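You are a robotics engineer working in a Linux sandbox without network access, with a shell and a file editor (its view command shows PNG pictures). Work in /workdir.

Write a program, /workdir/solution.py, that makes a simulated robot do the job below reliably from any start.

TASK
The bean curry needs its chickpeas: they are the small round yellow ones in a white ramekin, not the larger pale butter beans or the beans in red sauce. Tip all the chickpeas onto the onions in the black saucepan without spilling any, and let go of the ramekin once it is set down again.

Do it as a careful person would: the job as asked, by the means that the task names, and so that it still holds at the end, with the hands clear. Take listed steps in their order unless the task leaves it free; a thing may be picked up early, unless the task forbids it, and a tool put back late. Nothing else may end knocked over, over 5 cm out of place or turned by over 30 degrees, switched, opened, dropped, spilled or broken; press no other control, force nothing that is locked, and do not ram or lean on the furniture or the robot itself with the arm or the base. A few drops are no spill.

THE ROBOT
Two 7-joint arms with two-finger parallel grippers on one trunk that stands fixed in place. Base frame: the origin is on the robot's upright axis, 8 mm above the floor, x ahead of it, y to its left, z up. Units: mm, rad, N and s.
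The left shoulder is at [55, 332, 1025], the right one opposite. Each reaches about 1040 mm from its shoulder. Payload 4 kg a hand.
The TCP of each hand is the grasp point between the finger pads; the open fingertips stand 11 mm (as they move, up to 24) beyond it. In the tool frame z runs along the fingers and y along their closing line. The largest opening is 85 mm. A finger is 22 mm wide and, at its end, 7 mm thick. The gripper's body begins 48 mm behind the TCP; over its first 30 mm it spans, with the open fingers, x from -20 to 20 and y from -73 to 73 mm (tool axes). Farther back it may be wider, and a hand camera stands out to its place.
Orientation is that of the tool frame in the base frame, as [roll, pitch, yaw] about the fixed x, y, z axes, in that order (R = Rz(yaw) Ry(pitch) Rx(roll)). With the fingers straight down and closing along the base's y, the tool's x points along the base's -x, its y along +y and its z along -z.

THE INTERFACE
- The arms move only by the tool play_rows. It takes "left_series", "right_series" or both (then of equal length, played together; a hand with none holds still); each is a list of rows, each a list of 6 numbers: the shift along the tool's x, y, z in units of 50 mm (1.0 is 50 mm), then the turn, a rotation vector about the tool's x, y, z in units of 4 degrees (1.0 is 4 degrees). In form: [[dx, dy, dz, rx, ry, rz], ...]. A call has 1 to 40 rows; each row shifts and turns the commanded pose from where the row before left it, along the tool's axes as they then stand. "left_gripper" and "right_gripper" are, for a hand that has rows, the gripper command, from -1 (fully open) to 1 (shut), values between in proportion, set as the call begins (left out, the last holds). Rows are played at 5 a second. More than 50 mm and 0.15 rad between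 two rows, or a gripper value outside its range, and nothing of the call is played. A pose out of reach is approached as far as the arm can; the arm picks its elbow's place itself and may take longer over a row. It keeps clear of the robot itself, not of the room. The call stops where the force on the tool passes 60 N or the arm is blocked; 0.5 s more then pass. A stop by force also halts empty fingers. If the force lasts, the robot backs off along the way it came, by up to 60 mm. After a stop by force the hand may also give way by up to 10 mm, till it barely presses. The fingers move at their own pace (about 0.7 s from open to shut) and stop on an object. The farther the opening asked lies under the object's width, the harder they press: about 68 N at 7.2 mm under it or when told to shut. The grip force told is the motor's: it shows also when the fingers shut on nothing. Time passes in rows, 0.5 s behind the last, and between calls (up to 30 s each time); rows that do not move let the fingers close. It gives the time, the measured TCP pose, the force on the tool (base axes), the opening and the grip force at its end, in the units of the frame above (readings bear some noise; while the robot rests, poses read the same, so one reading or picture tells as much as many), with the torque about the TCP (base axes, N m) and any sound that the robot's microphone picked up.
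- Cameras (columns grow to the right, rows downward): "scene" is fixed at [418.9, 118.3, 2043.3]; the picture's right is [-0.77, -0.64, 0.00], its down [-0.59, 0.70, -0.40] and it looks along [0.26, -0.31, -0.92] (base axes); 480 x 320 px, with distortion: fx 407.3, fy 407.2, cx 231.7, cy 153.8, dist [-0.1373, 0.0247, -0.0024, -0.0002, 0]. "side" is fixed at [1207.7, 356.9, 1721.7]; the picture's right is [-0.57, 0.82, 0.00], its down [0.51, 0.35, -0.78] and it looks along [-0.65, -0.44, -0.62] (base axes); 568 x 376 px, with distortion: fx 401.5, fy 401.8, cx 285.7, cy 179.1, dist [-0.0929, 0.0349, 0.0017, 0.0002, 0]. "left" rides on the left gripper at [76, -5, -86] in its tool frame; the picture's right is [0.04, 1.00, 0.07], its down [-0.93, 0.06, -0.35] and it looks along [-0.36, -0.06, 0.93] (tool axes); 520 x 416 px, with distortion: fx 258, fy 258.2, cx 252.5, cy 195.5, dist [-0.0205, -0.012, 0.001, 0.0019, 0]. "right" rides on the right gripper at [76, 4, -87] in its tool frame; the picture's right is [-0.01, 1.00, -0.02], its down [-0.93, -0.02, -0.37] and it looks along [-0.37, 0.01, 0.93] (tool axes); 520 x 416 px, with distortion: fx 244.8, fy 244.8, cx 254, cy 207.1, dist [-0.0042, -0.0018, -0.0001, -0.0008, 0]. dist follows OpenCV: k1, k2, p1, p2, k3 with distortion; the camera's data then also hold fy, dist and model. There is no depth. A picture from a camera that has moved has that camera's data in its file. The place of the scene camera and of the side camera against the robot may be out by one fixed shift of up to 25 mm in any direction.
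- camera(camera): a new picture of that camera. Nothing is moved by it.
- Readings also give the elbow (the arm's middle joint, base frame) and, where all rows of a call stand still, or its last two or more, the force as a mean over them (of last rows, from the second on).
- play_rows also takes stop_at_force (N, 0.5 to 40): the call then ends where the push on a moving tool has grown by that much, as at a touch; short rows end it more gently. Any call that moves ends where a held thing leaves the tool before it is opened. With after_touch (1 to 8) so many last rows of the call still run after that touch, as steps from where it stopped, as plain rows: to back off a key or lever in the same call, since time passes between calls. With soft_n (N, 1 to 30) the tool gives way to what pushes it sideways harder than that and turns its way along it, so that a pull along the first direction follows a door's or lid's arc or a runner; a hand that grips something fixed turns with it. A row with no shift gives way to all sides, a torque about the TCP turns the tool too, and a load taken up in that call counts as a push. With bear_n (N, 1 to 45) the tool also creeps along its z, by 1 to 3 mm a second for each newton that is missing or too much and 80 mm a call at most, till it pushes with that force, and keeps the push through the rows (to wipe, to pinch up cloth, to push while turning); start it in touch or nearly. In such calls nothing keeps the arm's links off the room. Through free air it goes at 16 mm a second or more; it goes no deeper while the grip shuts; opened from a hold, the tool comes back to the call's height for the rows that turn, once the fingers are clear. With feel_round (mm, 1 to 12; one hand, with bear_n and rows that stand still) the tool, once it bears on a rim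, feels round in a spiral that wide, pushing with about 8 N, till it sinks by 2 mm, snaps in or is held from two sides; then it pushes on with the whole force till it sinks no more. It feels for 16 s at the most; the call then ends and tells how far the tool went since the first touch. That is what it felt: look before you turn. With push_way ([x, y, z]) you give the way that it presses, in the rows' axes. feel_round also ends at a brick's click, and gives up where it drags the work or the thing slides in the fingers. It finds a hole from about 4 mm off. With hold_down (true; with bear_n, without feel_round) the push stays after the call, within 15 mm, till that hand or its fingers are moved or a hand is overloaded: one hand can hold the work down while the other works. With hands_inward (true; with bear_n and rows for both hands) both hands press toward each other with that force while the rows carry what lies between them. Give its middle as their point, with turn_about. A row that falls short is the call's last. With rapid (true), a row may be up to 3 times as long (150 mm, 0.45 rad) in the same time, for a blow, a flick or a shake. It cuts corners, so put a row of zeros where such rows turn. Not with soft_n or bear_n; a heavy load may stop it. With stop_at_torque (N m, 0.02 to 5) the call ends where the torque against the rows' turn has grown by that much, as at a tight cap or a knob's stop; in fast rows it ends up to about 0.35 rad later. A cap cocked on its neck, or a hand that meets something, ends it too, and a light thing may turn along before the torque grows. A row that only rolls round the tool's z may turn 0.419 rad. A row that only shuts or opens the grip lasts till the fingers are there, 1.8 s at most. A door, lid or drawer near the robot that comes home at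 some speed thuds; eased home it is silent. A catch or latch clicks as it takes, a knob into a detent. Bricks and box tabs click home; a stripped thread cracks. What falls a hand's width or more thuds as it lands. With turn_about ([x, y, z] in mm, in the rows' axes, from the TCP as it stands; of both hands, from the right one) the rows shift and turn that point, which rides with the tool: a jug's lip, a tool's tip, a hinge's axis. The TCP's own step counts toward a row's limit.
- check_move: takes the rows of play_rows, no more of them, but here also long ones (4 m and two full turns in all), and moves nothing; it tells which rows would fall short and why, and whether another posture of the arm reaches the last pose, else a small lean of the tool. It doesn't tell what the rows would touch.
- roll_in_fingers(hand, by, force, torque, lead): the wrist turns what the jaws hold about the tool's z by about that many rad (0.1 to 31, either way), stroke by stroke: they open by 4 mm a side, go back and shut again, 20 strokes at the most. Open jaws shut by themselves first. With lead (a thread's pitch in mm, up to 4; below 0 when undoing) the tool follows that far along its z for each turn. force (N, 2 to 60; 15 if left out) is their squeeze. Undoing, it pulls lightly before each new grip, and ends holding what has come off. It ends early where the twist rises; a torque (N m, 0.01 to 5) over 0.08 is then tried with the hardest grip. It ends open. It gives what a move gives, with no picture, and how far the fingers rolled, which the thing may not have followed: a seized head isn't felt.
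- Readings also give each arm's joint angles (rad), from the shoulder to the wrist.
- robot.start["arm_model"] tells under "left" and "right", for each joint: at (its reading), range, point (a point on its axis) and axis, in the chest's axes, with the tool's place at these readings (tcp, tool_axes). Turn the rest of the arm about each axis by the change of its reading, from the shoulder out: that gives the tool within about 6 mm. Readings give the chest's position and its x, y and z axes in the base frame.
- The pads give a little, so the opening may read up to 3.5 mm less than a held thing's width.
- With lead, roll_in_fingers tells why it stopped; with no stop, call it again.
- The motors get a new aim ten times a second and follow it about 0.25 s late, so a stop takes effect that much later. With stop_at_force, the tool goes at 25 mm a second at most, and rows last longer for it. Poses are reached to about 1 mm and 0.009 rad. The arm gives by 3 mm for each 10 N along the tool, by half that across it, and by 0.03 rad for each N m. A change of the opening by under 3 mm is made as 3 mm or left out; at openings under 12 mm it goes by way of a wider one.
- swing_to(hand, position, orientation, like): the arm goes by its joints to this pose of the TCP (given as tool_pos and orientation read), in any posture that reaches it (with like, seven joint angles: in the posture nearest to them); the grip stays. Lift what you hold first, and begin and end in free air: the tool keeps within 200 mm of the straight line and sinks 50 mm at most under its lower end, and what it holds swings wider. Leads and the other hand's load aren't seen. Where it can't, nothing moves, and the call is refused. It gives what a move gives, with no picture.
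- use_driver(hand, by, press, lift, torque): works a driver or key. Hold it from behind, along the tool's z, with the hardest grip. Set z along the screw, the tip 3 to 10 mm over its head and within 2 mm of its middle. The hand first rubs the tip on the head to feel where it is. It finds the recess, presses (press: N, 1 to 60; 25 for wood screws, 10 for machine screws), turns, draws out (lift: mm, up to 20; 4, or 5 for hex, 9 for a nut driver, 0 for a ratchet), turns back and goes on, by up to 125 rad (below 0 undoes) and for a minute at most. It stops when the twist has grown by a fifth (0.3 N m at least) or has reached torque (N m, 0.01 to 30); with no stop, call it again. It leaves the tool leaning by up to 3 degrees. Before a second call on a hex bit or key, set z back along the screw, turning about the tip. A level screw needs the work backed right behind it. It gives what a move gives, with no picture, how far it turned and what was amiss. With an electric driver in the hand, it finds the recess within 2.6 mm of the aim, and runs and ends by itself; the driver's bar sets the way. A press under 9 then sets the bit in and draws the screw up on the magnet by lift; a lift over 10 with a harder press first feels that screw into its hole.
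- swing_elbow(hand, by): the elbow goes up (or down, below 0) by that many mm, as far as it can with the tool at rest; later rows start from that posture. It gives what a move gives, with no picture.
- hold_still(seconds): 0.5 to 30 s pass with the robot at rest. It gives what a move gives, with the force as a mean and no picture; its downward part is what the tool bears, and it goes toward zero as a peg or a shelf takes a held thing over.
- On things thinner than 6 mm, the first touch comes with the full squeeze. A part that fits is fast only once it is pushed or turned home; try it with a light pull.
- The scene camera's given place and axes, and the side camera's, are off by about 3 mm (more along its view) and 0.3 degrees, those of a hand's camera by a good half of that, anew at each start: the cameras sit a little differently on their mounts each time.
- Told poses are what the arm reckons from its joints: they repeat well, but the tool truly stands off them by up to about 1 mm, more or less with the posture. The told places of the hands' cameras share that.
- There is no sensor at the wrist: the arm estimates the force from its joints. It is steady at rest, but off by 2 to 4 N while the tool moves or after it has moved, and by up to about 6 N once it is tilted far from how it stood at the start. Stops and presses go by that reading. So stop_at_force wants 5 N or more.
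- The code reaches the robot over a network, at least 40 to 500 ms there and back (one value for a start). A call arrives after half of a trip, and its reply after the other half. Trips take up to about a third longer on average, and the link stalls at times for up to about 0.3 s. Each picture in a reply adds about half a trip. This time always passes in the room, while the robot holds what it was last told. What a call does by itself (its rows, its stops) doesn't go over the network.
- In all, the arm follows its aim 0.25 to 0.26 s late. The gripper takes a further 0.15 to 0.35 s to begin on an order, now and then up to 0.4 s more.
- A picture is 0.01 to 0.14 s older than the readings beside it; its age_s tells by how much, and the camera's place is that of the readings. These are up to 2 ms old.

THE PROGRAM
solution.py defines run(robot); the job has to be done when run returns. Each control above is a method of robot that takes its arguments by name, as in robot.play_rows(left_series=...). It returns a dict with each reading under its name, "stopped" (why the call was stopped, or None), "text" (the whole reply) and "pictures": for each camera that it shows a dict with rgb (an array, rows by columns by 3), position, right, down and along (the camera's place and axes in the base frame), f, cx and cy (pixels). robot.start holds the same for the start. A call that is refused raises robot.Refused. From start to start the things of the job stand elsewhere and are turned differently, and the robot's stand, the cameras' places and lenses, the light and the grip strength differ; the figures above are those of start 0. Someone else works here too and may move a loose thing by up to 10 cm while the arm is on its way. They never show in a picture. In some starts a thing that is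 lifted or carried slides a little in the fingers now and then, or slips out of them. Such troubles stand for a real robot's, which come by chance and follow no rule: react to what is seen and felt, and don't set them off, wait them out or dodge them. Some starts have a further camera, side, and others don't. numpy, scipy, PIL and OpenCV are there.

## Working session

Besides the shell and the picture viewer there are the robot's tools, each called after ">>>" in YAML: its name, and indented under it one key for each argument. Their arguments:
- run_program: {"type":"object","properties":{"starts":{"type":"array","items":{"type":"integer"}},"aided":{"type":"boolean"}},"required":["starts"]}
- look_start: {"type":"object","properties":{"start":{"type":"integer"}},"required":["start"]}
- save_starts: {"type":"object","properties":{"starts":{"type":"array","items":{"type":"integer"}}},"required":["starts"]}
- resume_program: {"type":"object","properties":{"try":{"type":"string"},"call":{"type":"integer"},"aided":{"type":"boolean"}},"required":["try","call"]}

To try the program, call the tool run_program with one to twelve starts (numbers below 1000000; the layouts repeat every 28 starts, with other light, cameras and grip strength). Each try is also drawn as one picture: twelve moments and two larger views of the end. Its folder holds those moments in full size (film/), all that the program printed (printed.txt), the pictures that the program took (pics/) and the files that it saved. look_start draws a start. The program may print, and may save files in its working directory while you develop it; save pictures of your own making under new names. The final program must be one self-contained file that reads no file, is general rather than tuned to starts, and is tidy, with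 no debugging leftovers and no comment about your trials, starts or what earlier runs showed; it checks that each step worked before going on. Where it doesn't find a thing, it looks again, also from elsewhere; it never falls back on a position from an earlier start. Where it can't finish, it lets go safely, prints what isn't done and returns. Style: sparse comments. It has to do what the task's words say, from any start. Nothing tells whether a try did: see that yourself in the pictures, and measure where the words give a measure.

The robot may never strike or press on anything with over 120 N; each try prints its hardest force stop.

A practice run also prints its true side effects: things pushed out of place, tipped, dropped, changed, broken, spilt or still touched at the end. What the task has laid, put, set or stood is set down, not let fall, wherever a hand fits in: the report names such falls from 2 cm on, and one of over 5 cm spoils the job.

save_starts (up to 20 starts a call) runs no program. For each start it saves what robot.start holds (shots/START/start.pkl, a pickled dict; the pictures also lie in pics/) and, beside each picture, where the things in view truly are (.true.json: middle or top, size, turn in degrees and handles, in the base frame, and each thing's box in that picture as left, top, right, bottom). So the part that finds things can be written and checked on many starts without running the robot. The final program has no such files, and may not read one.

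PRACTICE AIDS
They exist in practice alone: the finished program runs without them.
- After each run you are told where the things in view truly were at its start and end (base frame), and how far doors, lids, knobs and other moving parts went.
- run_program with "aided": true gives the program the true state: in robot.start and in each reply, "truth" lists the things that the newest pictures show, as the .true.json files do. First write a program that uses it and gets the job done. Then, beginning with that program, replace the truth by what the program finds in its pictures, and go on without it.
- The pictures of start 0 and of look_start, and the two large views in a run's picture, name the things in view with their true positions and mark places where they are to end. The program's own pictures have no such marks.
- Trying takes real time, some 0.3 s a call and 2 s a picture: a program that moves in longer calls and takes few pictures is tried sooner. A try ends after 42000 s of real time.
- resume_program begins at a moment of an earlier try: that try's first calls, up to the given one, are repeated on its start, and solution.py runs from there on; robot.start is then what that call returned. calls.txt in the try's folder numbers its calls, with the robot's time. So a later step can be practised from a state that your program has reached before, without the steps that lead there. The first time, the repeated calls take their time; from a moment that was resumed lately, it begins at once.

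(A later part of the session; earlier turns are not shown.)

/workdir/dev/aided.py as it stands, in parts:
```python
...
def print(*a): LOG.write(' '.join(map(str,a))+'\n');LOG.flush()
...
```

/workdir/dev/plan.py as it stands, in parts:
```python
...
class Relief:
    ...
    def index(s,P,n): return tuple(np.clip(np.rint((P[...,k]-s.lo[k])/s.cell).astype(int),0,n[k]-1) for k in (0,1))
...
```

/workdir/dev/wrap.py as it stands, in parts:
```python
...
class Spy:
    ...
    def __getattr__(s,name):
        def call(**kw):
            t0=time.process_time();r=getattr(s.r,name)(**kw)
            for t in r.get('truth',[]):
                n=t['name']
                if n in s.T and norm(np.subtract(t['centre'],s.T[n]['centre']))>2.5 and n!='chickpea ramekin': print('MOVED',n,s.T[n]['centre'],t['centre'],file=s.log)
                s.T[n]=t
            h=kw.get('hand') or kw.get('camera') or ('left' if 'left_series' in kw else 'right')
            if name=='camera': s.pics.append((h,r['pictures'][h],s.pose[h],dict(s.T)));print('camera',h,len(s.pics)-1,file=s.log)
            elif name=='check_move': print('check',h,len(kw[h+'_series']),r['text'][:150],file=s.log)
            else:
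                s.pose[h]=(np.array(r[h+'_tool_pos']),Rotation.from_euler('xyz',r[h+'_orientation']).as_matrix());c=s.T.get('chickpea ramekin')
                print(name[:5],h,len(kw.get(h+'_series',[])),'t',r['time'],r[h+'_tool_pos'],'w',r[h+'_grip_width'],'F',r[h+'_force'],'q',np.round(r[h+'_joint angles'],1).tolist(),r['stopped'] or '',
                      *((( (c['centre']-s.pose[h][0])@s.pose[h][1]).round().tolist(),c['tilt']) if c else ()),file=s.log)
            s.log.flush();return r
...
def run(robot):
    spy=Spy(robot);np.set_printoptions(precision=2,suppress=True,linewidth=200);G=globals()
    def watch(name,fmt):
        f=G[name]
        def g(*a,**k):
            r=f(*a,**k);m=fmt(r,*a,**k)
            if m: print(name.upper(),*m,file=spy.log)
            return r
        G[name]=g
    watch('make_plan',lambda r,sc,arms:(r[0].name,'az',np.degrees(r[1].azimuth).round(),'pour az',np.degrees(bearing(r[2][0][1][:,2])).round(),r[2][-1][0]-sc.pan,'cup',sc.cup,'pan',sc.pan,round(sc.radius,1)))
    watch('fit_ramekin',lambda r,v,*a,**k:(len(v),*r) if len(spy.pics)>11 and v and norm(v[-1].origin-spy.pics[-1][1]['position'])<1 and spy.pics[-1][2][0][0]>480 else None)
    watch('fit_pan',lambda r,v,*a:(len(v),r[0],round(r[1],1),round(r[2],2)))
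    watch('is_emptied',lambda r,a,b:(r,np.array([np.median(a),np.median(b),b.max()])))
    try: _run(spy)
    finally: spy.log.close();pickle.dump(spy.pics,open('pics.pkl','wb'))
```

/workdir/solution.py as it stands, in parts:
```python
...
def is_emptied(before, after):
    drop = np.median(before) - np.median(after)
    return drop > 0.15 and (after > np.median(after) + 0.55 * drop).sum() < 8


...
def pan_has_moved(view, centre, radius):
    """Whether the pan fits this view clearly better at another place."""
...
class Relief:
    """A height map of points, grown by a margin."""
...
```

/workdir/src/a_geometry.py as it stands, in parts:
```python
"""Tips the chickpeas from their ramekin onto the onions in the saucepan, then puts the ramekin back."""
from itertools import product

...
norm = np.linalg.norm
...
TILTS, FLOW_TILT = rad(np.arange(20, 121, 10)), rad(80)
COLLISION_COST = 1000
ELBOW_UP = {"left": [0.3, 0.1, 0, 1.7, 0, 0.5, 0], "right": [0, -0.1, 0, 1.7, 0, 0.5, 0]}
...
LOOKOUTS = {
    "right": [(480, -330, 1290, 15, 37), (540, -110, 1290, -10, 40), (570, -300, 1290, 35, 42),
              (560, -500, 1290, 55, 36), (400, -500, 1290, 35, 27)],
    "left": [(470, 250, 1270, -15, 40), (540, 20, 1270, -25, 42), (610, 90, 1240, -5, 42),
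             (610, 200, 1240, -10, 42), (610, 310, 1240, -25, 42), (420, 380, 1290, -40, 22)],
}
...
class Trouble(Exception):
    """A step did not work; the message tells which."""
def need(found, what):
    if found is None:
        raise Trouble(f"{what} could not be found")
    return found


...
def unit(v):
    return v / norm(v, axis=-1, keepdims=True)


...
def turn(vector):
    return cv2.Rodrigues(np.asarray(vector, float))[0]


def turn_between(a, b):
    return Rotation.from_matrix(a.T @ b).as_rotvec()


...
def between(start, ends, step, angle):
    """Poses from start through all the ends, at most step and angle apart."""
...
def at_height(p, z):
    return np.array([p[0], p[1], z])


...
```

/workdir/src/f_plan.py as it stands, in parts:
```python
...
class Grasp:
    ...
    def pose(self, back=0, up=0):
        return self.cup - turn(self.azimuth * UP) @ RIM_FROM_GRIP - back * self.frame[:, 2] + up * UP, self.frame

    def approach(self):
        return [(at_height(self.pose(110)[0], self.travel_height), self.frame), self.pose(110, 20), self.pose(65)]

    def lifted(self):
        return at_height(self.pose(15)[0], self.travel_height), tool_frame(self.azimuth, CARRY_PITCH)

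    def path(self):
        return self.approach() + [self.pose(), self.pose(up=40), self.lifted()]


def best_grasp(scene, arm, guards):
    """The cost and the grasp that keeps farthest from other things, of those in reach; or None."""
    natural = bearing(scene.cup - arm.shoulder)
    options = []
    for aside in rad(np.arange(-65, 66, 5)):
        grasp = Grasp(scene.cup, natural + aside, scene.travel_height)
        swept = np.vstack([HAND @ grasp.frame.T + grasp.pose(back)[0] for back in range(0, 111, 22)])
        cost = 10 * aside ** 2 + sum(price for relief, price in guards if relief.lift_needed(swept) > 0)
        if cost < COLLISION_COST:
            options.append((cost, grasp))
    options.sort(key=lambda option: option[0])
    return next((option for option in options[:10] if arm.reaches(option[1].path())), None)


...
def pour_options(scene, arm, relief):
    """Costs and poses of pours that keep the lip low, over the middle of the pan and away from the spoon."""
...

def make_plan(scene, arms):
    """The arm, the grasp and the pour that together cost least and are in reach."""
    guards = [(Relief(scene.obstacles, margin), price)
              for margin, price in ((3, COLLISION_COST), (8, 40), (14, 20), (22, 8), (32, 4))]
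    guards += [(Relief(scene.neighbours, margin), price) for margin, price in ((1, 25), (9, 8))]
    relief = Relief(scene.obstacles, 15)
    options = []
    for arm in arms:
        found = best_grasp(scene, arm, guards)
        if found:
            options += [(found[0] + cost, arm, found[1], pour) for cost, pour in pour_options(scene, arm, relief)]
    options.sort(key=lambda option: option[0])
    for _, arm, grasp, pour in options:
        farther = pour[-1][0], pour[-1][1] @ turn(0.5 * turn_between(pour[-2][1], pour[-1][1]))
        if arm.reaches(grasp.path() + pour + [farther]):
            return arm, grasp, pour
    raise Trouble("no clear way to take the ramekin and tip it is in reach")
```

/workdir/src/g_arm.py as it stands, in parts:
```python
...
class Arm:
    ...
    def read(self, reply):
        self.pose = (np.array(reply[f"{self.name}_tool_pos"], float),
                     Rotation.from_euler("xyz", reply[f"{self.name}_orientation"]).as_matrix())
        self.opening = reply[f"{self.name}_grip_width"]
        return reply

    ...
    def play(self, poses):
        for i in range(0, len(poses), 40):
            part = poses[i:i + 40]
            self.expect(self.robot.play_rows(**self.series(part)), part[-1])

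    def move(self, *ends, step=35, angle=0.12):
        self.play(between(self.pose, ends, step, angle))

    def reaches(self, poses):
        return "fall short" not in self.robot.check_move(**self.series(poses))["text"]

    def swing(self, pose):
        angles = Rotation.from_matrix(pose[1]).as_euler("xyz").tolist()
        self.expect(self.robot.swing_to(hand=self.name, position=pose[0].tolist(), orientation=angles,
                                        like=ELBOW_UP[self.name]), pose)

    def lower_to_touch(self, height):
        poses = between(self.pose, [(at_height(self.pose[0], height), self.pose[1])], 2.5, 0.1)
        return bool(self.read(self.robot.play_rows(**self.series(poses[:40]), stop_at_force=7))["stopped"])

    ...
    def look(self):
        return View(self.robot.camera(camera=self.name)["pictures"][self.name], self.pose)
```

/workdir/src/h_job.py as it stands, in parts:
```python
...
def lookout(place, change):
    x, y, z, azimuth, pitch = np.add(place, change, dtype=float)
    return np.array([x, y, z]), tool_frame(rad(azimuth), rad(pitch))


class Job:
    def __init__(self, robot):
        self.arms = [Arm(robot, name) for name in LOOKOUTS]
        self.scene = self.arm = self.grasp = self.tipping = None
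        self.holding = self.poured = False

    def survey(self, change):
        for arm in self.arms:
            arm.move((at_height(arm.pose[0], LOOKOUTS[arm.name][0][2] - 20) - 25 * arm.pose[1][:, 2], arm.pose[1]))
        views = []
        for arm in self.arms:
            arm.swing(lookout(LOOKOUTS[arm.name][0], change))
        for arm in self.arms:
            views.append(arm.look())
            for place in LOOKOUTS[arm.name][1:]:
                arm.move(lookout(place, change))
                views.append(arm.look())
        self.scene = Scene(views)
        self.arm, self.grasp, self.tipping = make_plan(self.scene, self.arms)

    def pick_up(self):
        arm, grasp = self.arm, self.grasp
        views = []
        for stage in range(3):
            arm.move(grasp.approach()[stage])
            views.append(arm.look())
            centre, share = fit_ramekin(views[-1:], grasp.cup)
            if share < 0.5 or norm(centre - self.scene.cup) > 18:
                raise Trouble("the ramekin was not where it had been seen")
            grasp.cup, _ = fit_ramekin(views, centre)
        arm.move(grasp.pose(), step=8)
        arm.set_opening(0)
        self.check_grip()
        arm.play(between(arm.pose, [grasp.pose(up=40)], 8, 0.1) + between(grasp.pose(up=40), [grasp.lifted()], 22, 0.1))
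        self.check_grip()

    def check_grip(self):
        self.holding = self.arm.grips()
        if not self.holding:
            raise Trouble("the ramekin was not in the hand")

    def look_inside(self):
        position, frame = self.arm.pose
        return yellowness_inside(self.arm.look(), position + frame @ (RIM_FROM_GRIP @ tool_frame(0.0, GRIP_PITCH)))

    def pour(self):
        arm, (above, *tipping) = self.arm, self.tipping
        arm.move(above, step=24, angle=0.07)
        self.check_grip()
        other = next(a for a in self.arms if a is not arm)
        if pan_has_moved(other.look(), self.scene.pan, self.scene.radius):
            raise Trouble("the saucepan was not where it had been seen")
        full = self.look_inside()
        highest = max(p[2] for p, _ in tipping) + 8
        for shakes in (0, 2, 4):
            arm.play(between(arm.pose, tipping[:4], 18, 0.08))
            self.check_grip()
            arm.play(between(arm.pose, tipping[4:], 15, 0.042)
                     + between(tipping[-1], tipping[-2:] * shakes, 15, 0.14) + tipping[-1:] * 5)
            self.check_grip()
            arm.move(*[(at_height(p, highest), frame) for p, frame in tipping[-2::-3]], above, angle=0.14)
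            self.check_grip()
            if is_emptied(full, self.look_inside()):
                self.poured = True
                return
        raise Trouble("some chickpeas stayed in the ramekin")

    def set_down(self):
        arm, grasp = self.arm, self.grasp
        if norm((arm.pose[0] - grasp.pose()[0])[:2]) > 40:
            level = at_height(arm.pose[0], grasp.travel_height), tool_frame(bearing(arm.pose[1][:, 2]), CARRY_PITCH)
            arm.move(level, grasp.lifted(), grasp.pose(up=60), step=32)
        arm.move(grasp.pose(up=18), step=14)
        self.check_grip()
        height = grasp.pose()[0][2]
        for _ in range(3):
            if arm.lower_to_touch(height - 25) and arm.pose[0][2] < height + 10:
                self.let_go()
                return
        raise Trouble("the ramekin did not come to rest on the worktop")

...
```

```bash
cd /workdir && for s in 64 65; do sed -n '/MAKE_PLAN/,$p' runs/007_start$s/log.txt | grep -v -e camera -e FIT_RAM | sed 's/ F \[[^]]*\]//' | cut -c1-135; done
```

```text
MAKE_PLAN right az 49.0 pour az 47.0 [ 55.73 -25.74  76.58] cup [776.39 157.19 956.51] pan [ 591.08 -259.17 1053.83] 114.4
play_ right 21 t 67.1 [713.4, 83.5, 1188.5] w 85.1 q [0.8, 0.6, 0.7, 1.1, -1.1, 0.9, 1.0]  [-157.0, -3.0, 227.0] 0
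play_ right 5 t 69.9 [710.4, 87.6, 1018.7] w 85.1 q [0.7, 0.7, 0.5, 1.4, -1.5, 0.6, 1.6]  [-20.0, 1.0, 128.0] 0
play_ right 2 t 72.0 [733.1, 113.1, 973.8] w 85.1 q [0.7, 0.8, 0.5, 1.4, -1.6, 0.6, 1.6]  [-3.0, 0.0, 74.0] 0
play_ right 9 t 74.9 [767.5, 154.4, 935.0] w 85.1 q [0.7, 1.0, 0.4, 1.1, -1.6, 0.5, 1.5]  [-2.0, 1.0, 8.0] 0
play_ right 3 t 77.1 [768.4, 154.7, 935.8] w 79.2 q [0.7, 1.0, 0.4, 1.1, -1.6, 0.6, 1.5]  [-3.0, 1.0, 8.0] 0
play_ right 16 t 81.0 [760.3, 145.6, 1188.7] w 79.2 q [0.7, 0.7, 0.6, 1.1, -1.4, 0.7, 1.2]  [-3.0, 1.0, 8.0] 13
play_ right 19 t 85.5 [647.5, -285.1, 1188.6] w 79.2 q [0.1, 0.4, 0.7, 1.6, -1.5, 1.4, 1.9]  [-2.0, 1.0, 9.0] 13
FIT_PAN 1 [ 589.06 -255.98 1053.83] 114.4 0.92
FIT_PAN 1 [ 443.05 -385.5  1053.83] 114.4 0.17
play_ right 16 t 90.7 [646.8, -284.3, 1097.4] w 79.2 q [0.4, 0.7, 1.3, 1.8, -1.8, 1.8, 3.1]  [-3.0, 0.0, 8.0] 50
play_ right 40 t 99.4 [679.3, -274.3, 1132.0] w 79.2 q [0.5, 1.0, 1.7, 1.7, -2.1, 2.1, 3.1]  [-3.0, 1.0, 8.0] 66
play_ right 33 t 106.7 [769.2, 154.0, 995.8] w 79.2 q [1.0, 1.1, 1.2, 1.1, -1.9, 1.0, 1.2]  [-2.0, 0.0, 8.0] 0
play_ right 3 t 108.1 [768.0, 154.8, 953.4] w 79.2 q [1.0, 1.2, 1.2, 1.2, -2.0, 1.0, 1.3]  [-2.0, 0.0, 8.0] 0
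play_ right 17 t 111.1 [768.4, 154.8, 935.4] w 79.2 q [1.0, 1.2, 1.2, 1.2, -2.0, 1.0, 1.3] stopped in row 12 (right hand): the force on
play_ right 3 t 112.8 [768.5, 154.7, 935.5] w 85.1 q [1.0, 1.2, 1.2, 1.2, -2.0, 1.0, 1.3]  [-2.0, -0.0, 8.0] 0
play_ right 7 t 115.0 [725.5, 105.2, 981.4] w 85.1 q [1.0, 1.1, 1.2, 1.4, -2.0, 1.1, 1.5]  [-2.0, 0.0, 88.0] 0
play_ right 26 t 121.2 [401.3, -500.3, 1292.5] w 85.1 q [1.2, -0.1, 2.4, 1.5, -1.0, 1.8, 1.7]  [-8.0, -326.0, 773.0] 0
play_ right 1 t 122.1 [383.5, -512.1, 1281.5] w 85.1 q [1.2, -0.1, 2.4, 1.6, -1.0, 1.8, 1.8]  [10.0, -326.0, 787.0] 0
play_ left 2 t 123.4 [333.1, 394.1, 1261.3] w 85.1 q [-0.0, -0.4, 0.9, 1.9, -0.8, 1.5, 1.6]  [-73.0, -98.0, 586.0] 0
swing right 0 t 129.0 [480.1, -280.1, 1290.1] w 85.1 q [0.6, -0.3, 0.6, 1.7, -0.2, 0.9, 0.5]  [-13.0, -259.0, 584.0] 0
swing left 0 t 135.4 [469.8, 299.8, 1269.7] w 85.1 q [0.0, -0.3, -0.0, 1.8, 0.0, 0.9, -0.0]  [-60.0, 125.0, 456.0] 0
play_ right 7 t 138.3 [538.9, -59.4, 1289.1] w 85.1 q [0.5, 0.1, -0.4, 1.3, 0.7, 1.1, -0.9]  [-121.0, -210.0, 416.0] 0
play_ right 7 t 142.3 [570.1, -249.7, 1289.7] w 85.1 q [-0.3, 0.1, -0.0, 1.3, -0.7, 1.3, 1.1]  [24.0, -132.0, 565.0] 0
play_ right 6 t 144.8 [560.0, -450.2, 1289.2] w 85.1 q [-0.7, 0.6, 0.0, 0.7, -1.0, 2.0, 1.5]  [84.0, -41.0, 733.0] 0
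play_ right 5 t 147.6 [400.6, -451.2, 1290.2] w 85.1 q [-1.1, 0.1, 0.0, 1.5, -1.1, 1.9, 1.8]  [-4.0, -145.0, 787.0] 0
play_ left 7 t 151.1 [540.8, 71.3, 1270.9] w 85.1 q [0.1, 0.1, -0.6, 1.4, 0.5, 0.9, -0.6]  [-117.0, -137.0, 381.0] 0
play_ left 3 t 152.7 [610.1, 140.4, 1241.3] w 85.1 q [0.2, 0.2, -0.5, 1.4, 0.8, 1.1, -1.0]  [-124.0, 1.0, 330.0] 0
play_ left 4 t 155.3 [610.4, 247.8, 1238.7] w 85.1 q [-0.1, 0.1, -0.4, 1.5, 0.4, 0.8, -0.5]  [-124.0, 95.0, 325.0] 0
play_ left 4 t 157.6 [609.7, 360.7, 1240.7] w 85.1 q [-0.9, 0.1, -0.7, 1.5, -0.4, 0.8, 0.6]  [-96.0, 158.0, 361.0] 0
play_ left 6 t 160.2 [420.7, 427.9, 1290.7] w 85.1 q [-1.1, -0.1, 0.0, 1.8, -1.2, 1.6, 1.7]  [-170.0, 75.0, 540.0] 0
FIT_PAN 6 [ 589.07 -259.82 1055.59] 113.9 0.94
check right 6 every row is in reach
check left 6 left hand would fall short: row 1 (row 1: joint 4 at its end (1 is at the shoulder); short by 10.0 mm and 0.035 rad; anoth
check left 6 every row is in reach
check right 19 every row is in reach
MAKE_PLAN right az 54.0 pour az 32.0 [ 52.06 -47.05  77.55] cup [776.64 158.57 956.54] pan [ 589.07 -259.82 1055.59] 113.9
play_ right 18 t 173.4 [720.7, 80.0, 1190.6] w 85.1 q [0.2, 0.6, -0.3, 1.0, -0.4, 0.7, 0.7]  [-160.0, -5.0, 227.0] 0
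play_ right 5 t 175.4 [716.4, 82.4, 1017.7] w 85.1 q [0.1, 0.8, -0.5, 1.4, -0.5, 0.3, 1.0]  [-19.0, 0.0, 128.0] 0
play_ right 2 t 177.0 [737.0, 111.1, 973.9] w 85.1 q [0.2, 0.9, -0.5, 1.3, -0.5, 0.3, 1.0]  [-2.0, 1.0, 74.0] 0
play_ right 9 t 179.8 [769.2, 154.4, 937.0] w 85.1 q [0.3, 1.0, -0.4, 1.1, -0.4, 0.3, 1.0]  [-3.0, -0.0, 9.0] 0
play_ right 3 t 182.1 [769.3, 154.5, 937.4] w 79.5 q [0.3, 1.0, -0.4, 1.1, -0.4, 0.3, 1.0]  [-3.0, -1.0, 10.0] 0
play_ right 15 t 186.6 [759.8, 145.8, 1190.5] w 79.5 q [0.2, 0.8, -0.5, 1.0, -0.5, 0.4, 0.9]  [-4.0, -0.0, 10.0] 13
play_ right 20 t 191.4 [641.6, -306.6, 1191.2] w 79.5 q [-1.3, 0.5, -1.3, 1.8, -0.8, 0.4, 1.4]  [-3.0, 0.0, 9.0] 13
FIT_PAN 1 [ 589.44 -254.   1055.59] 113.9 0.95
FIT_PAN 1 [ 442.96 -400.62 1055.59] 113.9 0.0
play_ right 15 t 195.9 [641.3, -306.7, 1109.7] w 79.5 q [-1.3, 0.8, -1.5, 2.0, -0.2, 0.0, 2.1]  [-4.0, -0.0, 10.0] 50
play_ right 40 t 204.7 [641.9, -307.0, 1132.8] w 79.5 q [-1.3, 0.8, -1.5, 1.9, 0.6, 0.1, 2.8]  [-3.0, -0.0, 9.0] 114
play_ right 11 t 207.7 [640.9, -307.0, 1132.8] w 79.5 q [-1.3, 0.9, -1.6, 1.9, 0.9, 0.1, 2.7]  [-3.0, -0.0, 9.0] 120
play_ right 21 t 212.5 [641.0, -307.3, 1190.9] w 79.5 q [-1.3, 0.6, -1.5, 1.8, -0.4, 0.3, 1.1]  [-4.0, -0.0, 9.0] 13
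IS_EMPTIED True [0.79 0.04 0.1 ]
play_ right 23 t 218.2 [770.2, 155.9, 1000.5] w 79.5 q [0.3, 1.0, -0.5, 1.0, -0.2, 0.4, 0.8]  [-4.0, -1.0, 10.0] 1
play_ right 4 t 219.8 [768.3, 155.9, 954.1] w 79.5 q [0.3, 1.0, -0.5, 1.0, -0.2, 0.3, 0.8]  [-4.0, -1.0, 10.0] 0
play_ right 17 t 222.6 [768.3, 155.6, 937.5] w 79.5 q [0.2, 1.0, -0.5, 1.1, -0.2, 0.3, 0.8] stopped in row 11 (right hand): the force o
play_ right 3 t 224.3 [768.4, 155.7, 937.4] w 85.1 q [0.2, 1.0, -0.5, 1.1, -0.2, 0.3, 0.8]  [-3.0, -0.0, 10.0] 0
play_ right 7 t 226.6 [729.6, 102.9, 983.2] w 85.1 q [0.1, 0.9, -0.6, 1.3, -0.2, 0.2, 0.8]  [-3.0, 1.0, 90.0] 0
play_ right 26 t 232.9 [399.4, -499.8, 1291.4] w 85.1 q [-1.3, 0.1, -0.1, 1.5, -1.1, 1.8, 1.7]  [-9.0, -327.0, 774.0] 0
MAKE_PLAN left az -37.0 pour az -64.0 [-49.46 -34.96  80.08] cup [848.05  13.76 952.05] pan [ 657.94 -162.89 1050.65] 113.5
play_ left 15 t 66.4 [769.1, 70.2, 1185.2] w 85.3 q [0.0, 0.5, -0.4, 1.1, -0.3, 0.6, 0.6]  [-158.0, -2.0, 227.0] 0
play_ left 5 t 68.3 [769.5, 71.0, 1016.1] w 85.3 q [-0.1, 0.7, -0.6, 1.5, -0.3, 0.1, 0.8]  [-20.0, -1.0, 129.0] 0
play_ left 2 t 70.3 [798.5, 51.3, 969.6] w 85.3 q [-0.1, 0.8, -0.5, 1.4, -0.3, 0.1, 0.8]  [-1.0, 1.0, 74.0] 0
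play_ left 9 t 73.1 [841.7, 16.3, 931.3] w 85.3 q [0.1, 1.0, -0.4, 1.2, -0.3, 0.1, 0.8]  [-2.0, -2.0, 6.0] 0
play_ left 3 t 75.0 [841.3, 15.9, 931.8] w 78.9 q [0.1, 1.0, -0.4, 1.2, -0.3, 0.1, 0.8]  [-2.0, 0.0, 7.0] 0
play_ left 16 t 78.9 [831.5, 24.1, 1185.0] w 76.2 q [-0.0, 0.7, -0.5, 1.1, -0.3, 0.3, 0.7]  [5.0, 1.0, 6.0] 5
play_ left 14 t 82.3 [607.8, -196.9, 1186.4] w 76.2 q [0.1, 0.6, -0.8, 1.4, -0.3, 0.2, 0.8]  [4.0, 0.0, 7.0] 6
FIT_PAN 1 [ 659.17 -161.57 1050.65] 113.5 0.76
FIT_PAN 1 [ 659.03 -161.69 1050.65] 113.5 0.76
play_ left 15 t 86.5 [609.0, -198.1, 1107.5] w 76.2 q [0.0, 0.8, -1.0, 1.5, -0.7, -0.0, 0.4]  [3.0, 1.0, 7.0] 51
play_ left 40 t 95.1 [608.2, -197.3, 1129.2] w 74.8 q [0.1, 0.7, -0.7, 1.5, -1.4, 0.2, -0.5]  [6.0, -0.0, 6.0] 121
play_ left 11 t 98.0 [608.1, -197.6, 1131.5] w 74.8 q [0.2, 0.7, -0.7, 1.5, -1.4, 0.2, -0.8]  [6.0, -1.0, 6.0] 128
play_ left 21 t 103.5 [609.0, -199.6, 1184.8] w 74.8 q [0.1, 0.6, -0.8, 1.3, -0.3, 0.2, 0.8]  [8.0, 1.0, 5.0] 4
IS_EMPTIED True [1.36 0.11 0.22]
play_ left 18 t 108.3 [841.8, 16.2, 990.7] w 74.1 q [0.1, 0.9, -0.4, 1.2, -0.3, 0.2, 0.7]  [11.0, 1.0, 4.0] 11
play_ left 3 t 109.7 [841.7, 17.9, 951.1] w 74.1 q [0.1, 0.9, -0.4, 1.2, -0.3, 0.2, 0.7]  [10.0, 0.0, 4.0] 11
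play_ left 18 t 113.5 [842.5, 16.7, 924.8] w 74.1 q [0.0, 1.0, -0.5, 1.2, -0.3, 0.1, 0.8] stopped in row 15 (left hand): the force on t
play_ left 3 t 114.9 [841.6, 17.2, 925.1] w 78.9 q [0.0, 1.0, -0.5, 1.2, -0.3, 0.1, 0.8]  [3.0, -0.0, 3.0] 0
play_ left 3 t 116.5 [841.7, 17.3, 925.1] w 84.7 q [0.0, 1.0, -0.5, 1.2, -0.3, 0.1, 0.8]  [3.0, -0.0, 3.0] 0
play_ left 7 t 118.7 [789.0, 56.1, 970.2] w 84.7 q [-0.1, 0.8, -0.6, 1.4, -0.3, 0.1, 0.8]  [3.0, -1.0, 82.0] 0
play_ left 22 t 124.0 [420.4, 379.4, 1290.3] w 84.7 q [-1.3, -0.1, -0.2, 1.8, -1.2, 1.7, 1.8]  [-130.0, 10.0, 655.0] 0
```

View /workdir/runs/007_start64/film.png

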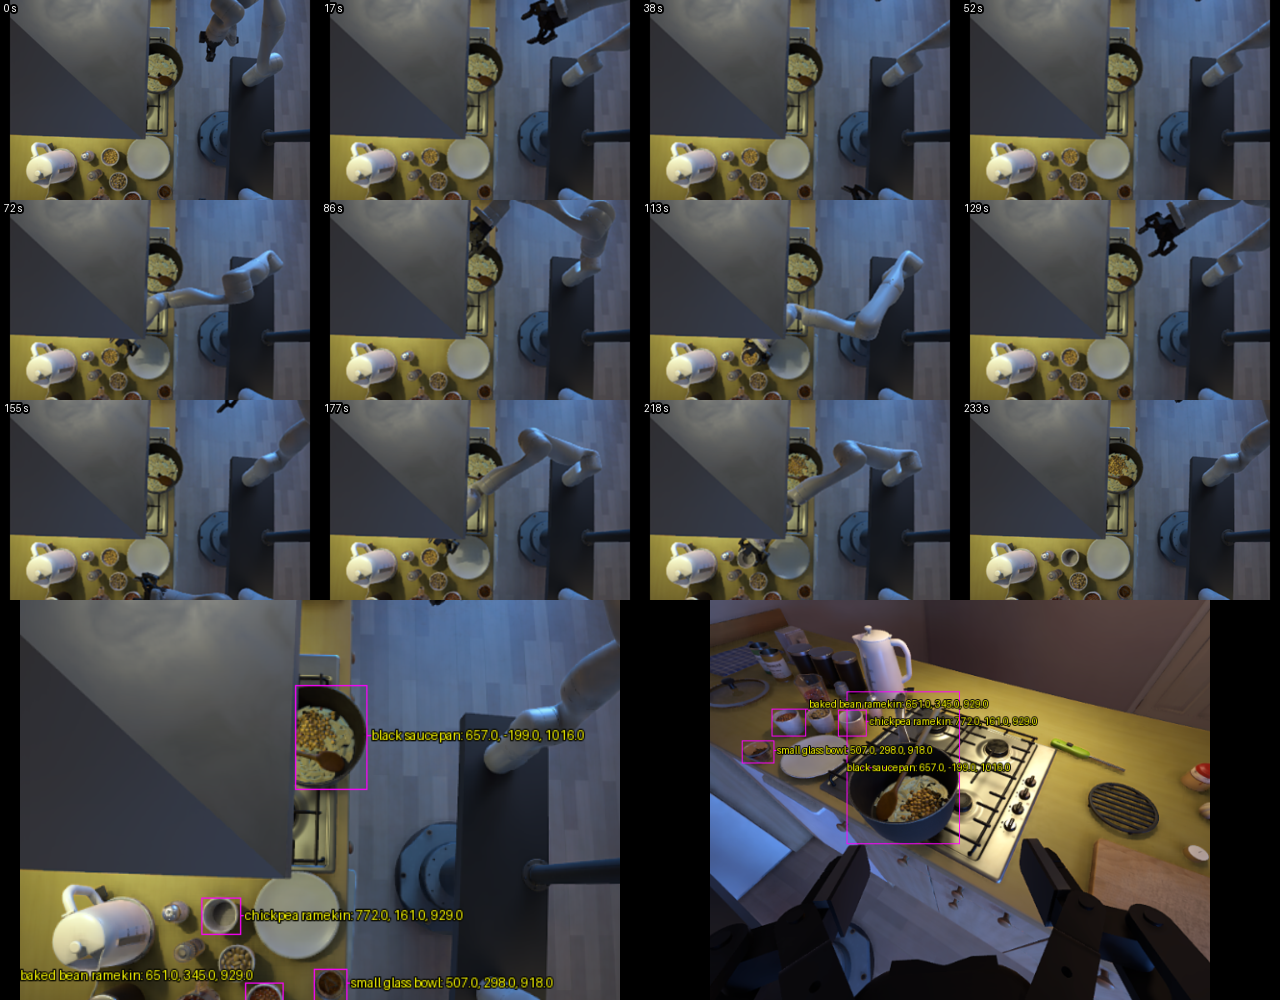

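```bash
cd /workdir && python - <<'E'
s=open('src/f_plan.py').read()
a=s.index('def make_plan')
s=s[:a]+'''def with_spare_roll(poses):
    """The poses of a pour and one that rolls on beyond them, as a margin to the wrist's limits."""
    position, frame = poses[-1]
    return poses + [(position, frame @ turn(0.3 * unit(turn_between(poses[-2][1], frame))))]


def make_plan(scene, arms):
    """The arm and the grasp that cost least together with a pour in reach, and that arm's pours, the best first."""
    guards = [(Relief(scene.obstacles, margin), price)
              for margin, price in ((3, COLLISION_COST), (8, 40), (14, 20), (22, 8), (32, 4))]
    guards += [(Relief(scene.neighbours, margin), price) for margin, price in ((1, 25), (9, 8))]
    relief = Relief(scene.obstacles, 15)
    plans = []
    for arm in arms:
        grasp_cost, grasp = best_grasp(scene, arm, guards)
        if grasp:
            pours = sorted(pour_options(scene, arm, relief), key=lambda option: option[0])[:12]
            for cost, pour in pours:
                if arm.reaches(grasp.path() + with_spare_roll(pour)):
                    plans.append((grasp_cost + cost, arm, grasp, [poses for _, poses in pours]))
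                    break
    return need(min(plans, key=lambda plan: plan[0], default=None), "a clear way to take and tip the ramekin")[1:]
'''
s=s.replace("of those in reach; or None.","of those in reach.").replace("option[1].path())), None)","option[1].path())), (None, None))")
open('src/f_plan.py','w').write(s)

s=open('src/g_arm.py').read()
s=s.replace('''    def lower_to_touch''','''    def raise_elbow(self):
        with suppress(self.robot.Refused):
            self.read(self.robot.swing_elbow(hand=self.name, by=200))

    def lower_to_touch''')
open('src/g_arm.py','w').write(s)
s=open('src/a_geometry.py').read()
s=s.replace("from itertools","from contextlib import suppress\nfrom itertools")
s=s.replace("COLLISION_COST = 1000","CLEAR_HEIGHT = 1250.0\nCOLLISION_COST = 1000")
open('src/a_geometry.py','w').write(s)

s=open('src/h_job.py').read()
s=s.replace('''            arm.move((at_height(arm.pose[0], LOOKOUTS[arm.name][0][2] - 20) - 25 * arm.pose[1][:, 2], arm.pose[1]))
        views = []
        for arm in self.arms:
            arm.swing(lookout(LOOKOUTS[arm.name][0], change))
''','''            if arm.pose[0][2] < CLEAR_HEIGHT - 30:
                arm.move((at_height(arm.pose[0], CLEAR_HEIGHT), arm.pose[1]))
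            arm.swing(lookout(LOOKOUTS[arm.name][0], change))
        views = []
''')
s=s.replace("self.tipping","self.pours")
s=s.replace('''            arm.move(grasp.approach()[stage])
''','''            arm.move(grasp.approach()[stage])
            if stage == 0:
                arm.raise_elbow()
''')
a=s.index('    def pour(self)');b=s.index('    def set_down')
s=s[:a]+'''    def pour(self):
        arm = self.arm
        other = next(a for a in self.arms if a is not arm)
        for above, *poses in self.pours:
            if not arm.reaches([above] + with_spare_roll(poses)):
                continue
            self.carry(above, step=24, angle=0.07)
            if pan_has_moved(other.look(), self.scene.pan, self.scene.radius):
                raise Trouble("the saucepan was not where it had been seen")
            full = self.look_inside()
            for shakes in (0, 2, 4):
                if not self.tip(above, poses, shakes):
                    break
                if is_emptied(full, self.look_inside()):
                    self.poured = True
                    return
            else:
                raise Trouble("some chickpeas stayed in the ramekin")
        raise Trouble("no way to tip the ramekin was in reach")

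    def tip(self, above, poses, shakes):
        """Tips the ramekin and rights it again; turns back before anything flows if the rest is out of reach."""
        safe, flowing = poses[:4], poses[4:]
        self.carry(*safe, step=18, angle=0.08)
        if not self.arm.reaches(with_spare_roll(flowing)):
            self.carry(above)
            return False
        self.arm.play(between(self.arm.pose, flowing, 15, 0.042)
                      + between(poses[-1], poses[-2:] * shakes, 15, 0.14) + poses[-1:] * 5)
        highest = max(p[2] for p, _ in poses) + 8
        self.carry(*[(at_height(p, highest), frame) for p, frame in poses[-2::-3]], above, angle=0.14)
        return True

'''+s[b:]
s=s.replace('''    def look_inside''','''    def carry(self, *ends, **pace):
        self.arm.move(*ends, **pace)
        self.check_grip()

    def look_inside''')
s=s.replace('''        arm.play(between(arm.pose, [grasp.pose(up=40)], 8, 0.1) + between(grasp.pose(up=40), [grasp.lifted()], 22, 0.1))
        self.check_grip()
''','''        self.carry(grasp.pose(up=40), step=9)
        self.carry(grasp.lifted(), step=22)
''')
s=s.replace('''            arm.move(level, grasp.lifted(), grasp.pose(up=60), step=32)
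        arm.move(grasp.pose(up=18), step=14)
        self.check_grip()
''','''            self.carry(level, grasp.lifted(), step=32)
        self.carry(grasp.pose(up=18), step=22)
''')
open('src/h_job.py','w').write(s)
s=open('dev/wrap.py').read()
s=s.replace("r[2][0][1][:,2]","r[2][0][0][1][:,2]").replace("r[2][-1][0]-sc.pan","r[2][0][-1][0]-sc.pan").replace("'F',r[h+'_force'],","'F',round(norm(r[h+'_force'])),'el',round(r[h+'_elbow'][2]),")
open('dev/wrap.py','w').write(s)
E
cat > dev/summ.py <<'E'
import sys,glob,re
for d in sorted(glob.glob('runs/'+sys.argv[1]+'_*')):
    L=open(d+'/log.txt').read().split('\n');i=[k for k,l in enumerate(L) if l.startswith('MAKE_PLAN')]
    if not i: print(d,'no plan');continue
    M=L[i[0]:];g=lambda k:[l for l in M if l.startswith(k)]
    held=[l for l in g('play') if float(re.search(r' w (\S+)',l).group(1))<83];t=[float(re.search(r' t (\S+)',l).group(1)) for l in held]
    print(d[5:],len(i),M[0][10:].split('cup')[0],'el',min(int(re.search(r' el (\S+)',l).group(1)) for l in g('play')),'F',max(int(re.search(r' F (\S+)',l).group(1)) for l in g('play')),
      'w',[re.search(r' w (\S+)',l).group(1) for l in (held[:1]+[l for l in held if 'stopped' in l])],'hold',round(t[-1]-t[0]) if t else None,'short',sum('short' in l for l in g('check')),
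      'cup',[l.split()[-1][:4] for l in g('FIT_RAMEKIN 1')][1:6],'pan',[l.split()[-1] for l in L if l.startswith('FIT_PAN')],*[l[11:] for l in g('IS_EMP')],*g('MOVED')[:2])
E
cat src/[a-h]_*.py dev/wrap.py > solution.py && python -c "import solution"
```

```text
(no output)
```

>>> run_program:
  starts: [92,95,96,100,102,106,108]

```text
start 92: the program ran to its end; ended at 149 s after 59 calls; force stops 0; side effects: none; picture: runs/008_start92/film.png
truly, at the start (base frame, mm): chickpea ramekin middle [772.0, 158.0, 929.0], turned -113.0 degrees; black saucepan middle [657.0, -199.0, 1016.0], turned 41.0 degrees; small glass bowl middle [507.0, 298.0, 918.0], turned -98.0 degrees; wooden spoon middle [646.0, -222.0, 1032.0], turned 179.0 degrees; baked bean ramekin middle [651.0, 345.0, 929.0], turned -27.0 degrees; white side plate middle [598.0, 147.0, 909.0], turned -87.0 degrees; small burner cap middle [687.0, -349.0, 923.0], turned -87.0 degrees; small burner crown middle [687.0, -349.0, 915.0], turned -87.0 degrees; butter bean ramekin middle [722.0, 264.0, 929.0], turned -89.0 degrees; front right ring knob middle [693.0, -491.0, 917.0], turned to 0.0 degrees (shut 0.0, open 160.0); large burner cap middle [674.0, -94.0, 925.0], turned 44.0 degrees; large burner crown middle [674.0, -94.0, 915.0], turned -87.0 degrees
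truly, at the end (base frame, mm): chickpea ramekin middle [772.0, 158.0, 929.0], turned -113.0 degrees; black saucepan middle [657.0, -199.0, 1016.0], turned 41.0 degrees; small glass bowl middle [507.0, 298.0, 918.0], turned -98.0 degrees; baked bean ramekin middle [651.0, 345.0, 929.0], turned -27.0 degrees
truly, parts that move: front right ring knob turns from 0 (shut) to 160 (open) degrees: 0 at the start, 0 to 0 on the way, 0 at the end; pepper mill head turns from 0 (shut) to 360 (open) degrees: -0 at the start, -0 to -0 on the way, -0 at the end; front left ring knob turns from 0 (shut) to 160 (open) degrees: 0 at the start, 0 to 0 on the way, 0 at the end; back left ring knob turns from 0 (shut) to 160 (open) degrees: 0 at the start, 0 to 0 on the way, 0 at the end; kettle lid turns from 0 (shut) to 82 (open) degrees: -0 at the start, -0 to -0 on the way, -0 at the end; back right ring knob turns from 0 (shut) to 160 (open) degrees: 0 at the start, 0 to 0 on the way, 0 at the end; cutlery drawer slides from 0 (shut) to 380 (open) mm: 0 at the start, 0 to 0 on the way, 0 at the end
Done: the chickpeas are in the saucepan and the ramekin is back in its place.

start 95: the program ran to its end; ended at 112 s after 56 calls; force stops 0; side effects: none; picture: runs/008_start95/film.png
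truly, at the start (base frame, mm): chickpea ramekin middle [755.0, 217.0, 922.0], turned -176.0 degrees; black saucepan middle [673.0, -140.0, 1009.0], turned 1.0 degrees; small glass bowl middle [503.0, 314.0, 911.0], turned -122.0 degrees; baked bean ramekin middle [622.0, 365.0, 922.0], turned -118.0 degrees; white side plate middle [573.0, 167.0, 902.0], turned -97.0 degrees; wooden spoon middle [650.0, -150.0, 1025.0], turned 138.0 degrees; small burner cap middle [696.0, -320.0, 917.0], turned -84.0 degrees; small burner crown middle [696.0, -320.0, 908.0], turned -84.0 degrees; butter bean ramekin middle [728.0, 330.0, 922.0], turned -84.0 degrees; front right ring knob middle [709.0, -462.0, 911.0], turned to 0.0 degrees (shut 0.0, open 160.0)
truly, at the end (base frame, mm): chickpea ramekin middle [757.0, 218.0, 922.0], turned -176.0 degrees; black saucepan middle [673.0, -140.0, 1009.0], turned 1.0 degrees; small glass bowl middle [503.0, 314.0, 911.0], turned -122.0 degrees; baked bean ramekin middle [622.0, 365.0, 922.0], turned -118.0 degrees
truly, parts that move: front right ring knob turns from 0 (shut) to 160 (open) degrees: 0 at the start, 0 to 0 on the way, 0 at the end; pepper mill head turns from 0 (shut) to 360 (open) degrees: -0 at the start, -0 to -0 on the way, -0 at the end; front left ring knob turns from 0 (shut) to 160 (open) degrees: 0 at the start, 0 to 0 on the way, 0 at the end; kettle lid turns from 0 (shut) to 82 (open) degrees: -0 at the start, -0 to -0 on the way, -0 at the end; kettle switch turns from 0 (shut) to 14 (open) degrees: 0 at the start, 0 to 0 on the way, 0 at the end; cutlery drawer slides from 0 (shut) to 380 (open) mm: 0 at the start, 0 to 0 on the way, 0 at the end; back left ring knob turns from 0 (shut) to 160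 (open) degrees: 0 at the start, 0 to 0 on the way, 0 at the end; back right ring knob turns from 0 (shut) to 160 (open) degrees: 0 at the start, 0 to 0 on the way, 0 at the end
Done: the chickpeas are in the saucepan and the ramekin is back in its place.

start 96: the program ran to its end; ended at 119 s after 57 calls; force stops 0; side effects: none; picture: runs/008_start96/film.png
truly, at the start (base frame, mm): chickpea ramekin middle [813.0, 38.0, 934.0], turned -94.0 degrees; black saucepan middle [663.0, -242.0, 1021.0], turned -63.0 degrees; wooden spoon middle [644.0, -226.0, 1037.0], turned 75.0 degrees; small burner cap middle [654.0, -425.0, 929.0], turned -89.0 degrees; small burner crown middle [654.0, -425.0, 921.0], turned -89.0 degrees; small glass bowl middle [527.0, 222.0, 923.0], turned -63.0 degrees; large burner crown middle [651.0, -170.0, 921.0], turned -89.0 degrees; baked bean ramekin middle [622.0, 302.0, 934.0], turned -69.0 degrees; narrow pan support middle [769.0, -412.0, 928.0], turned -89.0 degrees; front right ring knob middle [653.0, -567.0, 923.0], turned to 0.0 degrees (shut 0.0, open 160.0); wide pan support middle [766.0, -168.0, 928.0], turned -89.0 degrees; front left ring knob middle [712.0, -566.0, 923.0], turned to 0.0 degrees (shut 0.0, open 160.0); white side plate middle [586.0, 74.0, 915.0], turned -89.0 degrees; kitchen scale tare button middle [376.0, 686.0, 924.0], slid to -0.0 (shut 0.0, open 2.0); back left ring knob middle [769.0, -566.0, 923.0], turned to 0.0 degrees (shut 0.0, open 160.0); cutlery drawer middle [676.0, -231.0, 770.0], slid to 0.0 (shut 0.0, open 380.0)
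truly, at the end (base frame, mm): chickpea ramekin middle [813.0, 41.0, 934.0], turned -84.0 degrees; black saucepan middle [663.0, -242.0, 1021.0], turned -63.0 degrees; small glass bowl middle [527.0, 222.0, 923.0], turned -63.0 degrees; baked bean ramekin middle [622.0, 302.0, 934.0], turned -69.0 degrees; small burner cap middle [654.0, -425.0, 929.0], turned -89.0 degrees; front right ring knob middle [653.0, -567.0, 923.0], turned to 0.0 degrees (shut 0.0, open 160.0)
truly, parts that move: front right ring knob turns from 0 (shut) to 160 (open) degrees: 0 at the start, 0 to 0 on the way, 0 at the end; front left ring knob turns from 0 (shut) to 160 (open) degrees: 0 at the start, 0 to 0 on the way, 0 at the end; kitchen scale tare button slides from 0 (shut) to 2 (open) mm: -0 at the start, -0 to -0 on the way, -0 at the end; back left ring knob turns from 0 (shut) to 160 (open) degrees: 0 at the start, 0 to 0 on the way, 0 at the end; cutlery drawer slides from 0 (shut) to 380 (open) mm: 0 at the start, 0 to 0 on the way, 0 at the end; dishwasher start button slides from 0 (shut) to 2 (open) mm: -0 at the start, -0 to -0 on the way, -0 at the end; pepper mill head turns from 0 (shut) to 360 (open) degrees: -0 at the start, -0 to -0 on the way, -0 at the end; kettle lid turns from 0 (shut) to 82 (open) degrees: -0 at the start, -0 to -0 on the way, -0 at the end
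Done: the chickpeas are in the saucepan and the ramekin is back in its place.

start 100: the program ran to its end; ended at 114 s after 58 calls; force stops 0; side effects: none; picture: runs/008_start100/film.png
truly, at the start (base frame, mm): chickpea ramekin middle [826.0, 187.0, 924.0], turned 97.0 degrees; black saucepan middle [682.0, -129.0, 1011.0], turned 49.0 degrees; small glass bowl middle [489.0, 357.0, 913.0], turned -105.0 degrees; white side plate middle [560.0, 202.0, 904.0], turned -89.0 degrees; baked bean ramekin middle [632.0, 389.0, 924.0], turned -82.0 degrees; wooden spoon middle [675.0, -153.0, 1027.0], turned -173.0 degrees; small burner cap middle [696.0, -292.0, 919.0], turned -84.0 degrees; small burner crown middle [696.0, -292.0, 910.0], turned -84.0 degrees; butter bean ramekin middle [722.0, 330.0, 924.0], turned -80.0 degrees; front right ring knob middle [709.0, -434.0, 912.0], turned to 0.0 degrees (shut 0.0, open 160.0)
truly, at the end (base frame, mm): chickpea ramekin middle [827.0, 186.0, 924.0], turned 97.0 degrees; black saucepan middle [682.0, -129.0, 1011.0], turned 49.0 degrees; small glass bowl middle [489.0, 357.0, 913.0], turned -105.0 degrees; baked bean ramekin middle [632.0, 389.0, 924.0], turned -82.0 degrees
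truly, parts that move: front right ring knob turns from 0 (shut) to 160 (open) degrees: 0 at the start, 0 to 0 on the way, 0 at the end; front left ring knob turns from 0 (shut) to 160 (open) degrees: 0 at the start, 0 to 0 on the way, 0 at the end; pepper mill head turns from 0 (shut) to 360 (open) degrees: -0 at the start, -0 to -0 on the way, -0 at the end; kettle lid turns from 0 (shut) to 82 (open) degrees: -0 at the start, -0 to -0 on the way, -0 at the end; kettle switch turns from 0 (shut) to 14 (open) degrees: 0 at the start, 0 to 0 on the way, 0 at the end; back left ring knob turns from 0 (shut) to 160 (open) degrees: 0 at the start, 0 to 0 on the way, 0 at the end; back right ring knob turns from 0 (shut) to 160 (open) degrees: 0 at the start, 0 to 0 on the way, 0 at the end; cutlery drawer slides from 0 (shut) to 380 (open) mm: 0 at the start, 0 to 0 on the way, 0 at the end
Done: the chickpeas are in the saucepan and the ramekin is back in its place.

start 102: the program ran to its end; ended at 120 s after 57 calls; force stops 0; side effects: none; picture: runs/008_start102/film.png
truly, at the start (base frame, mm): chickpea ramekin middle [844.0, 42.0, 935.0], turned 153.0 degrees; black saucepan middle [667.0, -246.0, 1022.0], turned 155.0 degrees; small glass bowl middle [557.0, 250.0, 924.0], turned -114.0 degrees; wooden spoon middle [692.0, -247.0, 1038.0], turned -68.0 degrees; small burner cap middle [649.0, -427.0, 930.0], turned -93.0 degrees; small burner crown middle [649.0, -427.0, 922.0], turned -93.0 degrees; baked bean ramekin middle [671.0, 300.0, 935.0], turned -91.0 degrees; large burner cap middle [665.0, -172.0, 931.0], turned 38.0 degrees; large burner crown middle [665.0, -172.0, 922.0], turned -93.0 degrees; white side plate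 middle [618.0, 75.0, 916.0], turned -93.0 degrees; kitchen scale tare button middle [456.0, 702.0, 925.0], slid to -0.0 (shut 0.0, open 2.0); dishwasher start button middle [352.0, 601.0, 777.0], slid to -0.0 (shut 0.0, open 2.0); narrow pan support middle [765.0, -423.0, 929.0], turned -93.0 degrees
truly, at the end (base frame, mm): chickpea ramekin middle [846.0, 43.0, 935.0], turned 149.0 degrees; black saucepan middle [667.0, -246.0, 1022.0], turned 155.0 degrees; small glass bowl middle [557.0, 250.0, 924.0], turned -114.0 degrees; front right ring knob middle [637.0, -569.0, 924.0], turned to 0.0 degrees (shut 0.0, open 160.0); small burner cap middle [649.0, -427.0, 930.0], turned -93.0 degrees; baked bean ramekin middle [671.0, 300.0, 935.0], turned -91.0 degrees
truly, parts that move: kitchen scale tare button slides from 0 (shut) to 2 (open) mm: -0 at the start, -0 to -0 on the way, -0 at the end; dishwasher start button slides from 0 (shut) to 2 (open) mm: -0 at the start, -0 to -0 on the way, -0 at the end; front right ring knob turns from 0 (shut) to 160 (open) degrees: 0 at the start, 0 to 0 on the way, 0 at the end; back left ring knob turns from 0 (shut) to 160 (open) degrees: 0 at the start, 0 to 0 on the way, 0 at the end; back right ring knob turns from 0 (shut) to 160 (open) degrees: 0 at the start, 0 to 0 on the way, 0 at the end; front left ring knob turns from 0 (shut) to 160 (open) degrees: 0 at the start, 0 to 0 on the way, 0 at the end; pepper mill head turns from 0 (shut) to 360 (open) degrees: -0 at the start, -0 to -0 on the way, -0 at the end; kettle lid turns from 0 (shut) to 82 (open) degrees: -0 at the start, -0 to -0 on the way, -0 at the end
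Done: the chickpeas are in the saucepan and the ramekin is back in its place.

start 106: the program ran to its end; ended at 110 s after 57 calls; force stops 0; side effects: none; picture: runs/008_start106/film.png
truly, at the start (base frame, mm): chickpea ramekin middle [804.0, 113.0, 922.0], turned 165.0 degrees; black saucepan middle [685.0, -178.0, 1009.0], turned -81.0 degrees; small glass bowl middle [567.0, 311.0, 911.0], turned -111.0 degrees; wooden spoon middle [672.0, -157.0, 1025.0], turned 57.0 degrees; baked bean ramekin middle [680.0, 346.0, 922.0], turned -88.0 degrees; small burner cap middle [694.0, -350.0, 917.0], turned -89.0 degrees; small burner crown middle [694.0, -350.0, 908.0], turned -89.0 degrees; white side plate middle [627.0, 149.0, 902.0], turned -89.0 degrees; front right ring knob middle [693.0, -492.0, 910.0], turned to 0.0 degrees (shut 0.0, open 160.0)
truly, at the end (base frame, mm): chickpea ramekin middle [805.0, 113.0, 922.0], turned 165.0 degrees; black saucepan middle [685.0, -178.0, 1009.0], turned -81.0 degrees; small glass bowl middle [567.0, 311.0, 911.0], turned -111.0 degrees
truly, parts that move: front right ring knob turns from 0 (shut) to 160 (open) degrees: 0 at the start, 0 to 0 on the way, 0 at the end; front left ring knob turns from 0 (shut) to 160 (open) degrees: 0 at the start, 0 to 0 on the way, 0 at the end; pepper mill head turns from 0 (shut) to 360 (open) degrees: -0 at the start, -0 to -0 on the way, -0 at the end; kettle lid turns from 0 (shut) to 82 (open) degrees: -0 at the start, -0 to -0 on the way, -0 at the end; kettle switch turns from 0 (shut) to 14 (open) degrees: 0 at the start, 0 to 0 on the way, 0 at the end; cutlery drawer slides from 0 (shut) to 380 (open) mm: 0 at the start, 0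 to 0 on the way, 0 at the end
Done: the chickpeas are in the saucepan and the ramekin is back in its place.

start 108: the program ran to its end; ended at 232 s after 112 calls; force stops 0; side effects: none; picture: runs/008_start108/film.png
truly, at the start (base frame, mm): chickpea ramekin middle [863.0, 88.0, 928.0], turned 70.0 degrees; black saucepan middle [724.0, -227.0, 1015.0], turned -99.0 degrees; small glass bowl middle [619.0, 235.0, 917.0], turned -81.0 degrees; wooden spoon middle [718.0, -203.0, 1031.0], turned 39.0 degrees; small burner cap middle [716.0, -415.0, 923.0], turned -92.0 degrees; small burner crown middle [716.0, -415.0, 915.0], turned -92.0 degrees; baked bean ramekin middle [738.0, 283.0, 928.0], turned -87.0 degrees; kitchen scale tare button middle [488.0, 707.0, 918.0], slid to -0.0 (shut 0.0, open 2.0); large burner crown middle [724.0, -161.0, 915.0], turned -92.0 degrees; white side plate middle [670.0, 86.0, 909.0], turned -92.0 degrees; dishwasher start button middle [388.0, 603.0, 770.0], slid to -0.0 (shut 0.0, open 2.0)
truly, at the end (base frame, mm): chickpea ramekin middle [863.0, 88.0, 928.0], turned 70.0 degrees; black saucepan middle [724.0, -227.0, 1015.0], turned -99.0 degrees
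truly, parts that move: kitchen scale tare button slides from 0 (shut) to 2 (open) mm: -0 at the start, -0 to -0 on the way, -0 at the end; dishwasher start button slides from 0 (shut) to 2 (open) mm: -0 at the start, -0 to -0 on the way, -0 at the end; front right ring knob turns from 0 (shut) to 160 (open) degrees: 0 at the start, 0 to 0 on the way, 0 at the end; front left ring knob turns from 0 (shut) to 160 (open) degrees: 0 at the start, 0 to 0 on the way, 0 at the end; pepper mill head turns from 0 (shut) to 360 (open) degrees: -0 at the start, -0 to -0 on the way, -0 at the end; back left ring knob turns from 0 (shut) to 160 (open) degrees: 0 at the start, 0 to 0 on the way, 0 at the end
A step failed: a clear way to take and tip the ramekin could not be found.
A step failed: a clear way to take and tip the ramekin could not be found.
A step failed: a clear way to take and tip the ramekin could not be found.
A step failed: a clear way to take and tip the ramekin could not be found.
A step failed: a clear way to take and tip the ramekin could not be found.
Not done: the chickpeas are not all in the saucepan.
```

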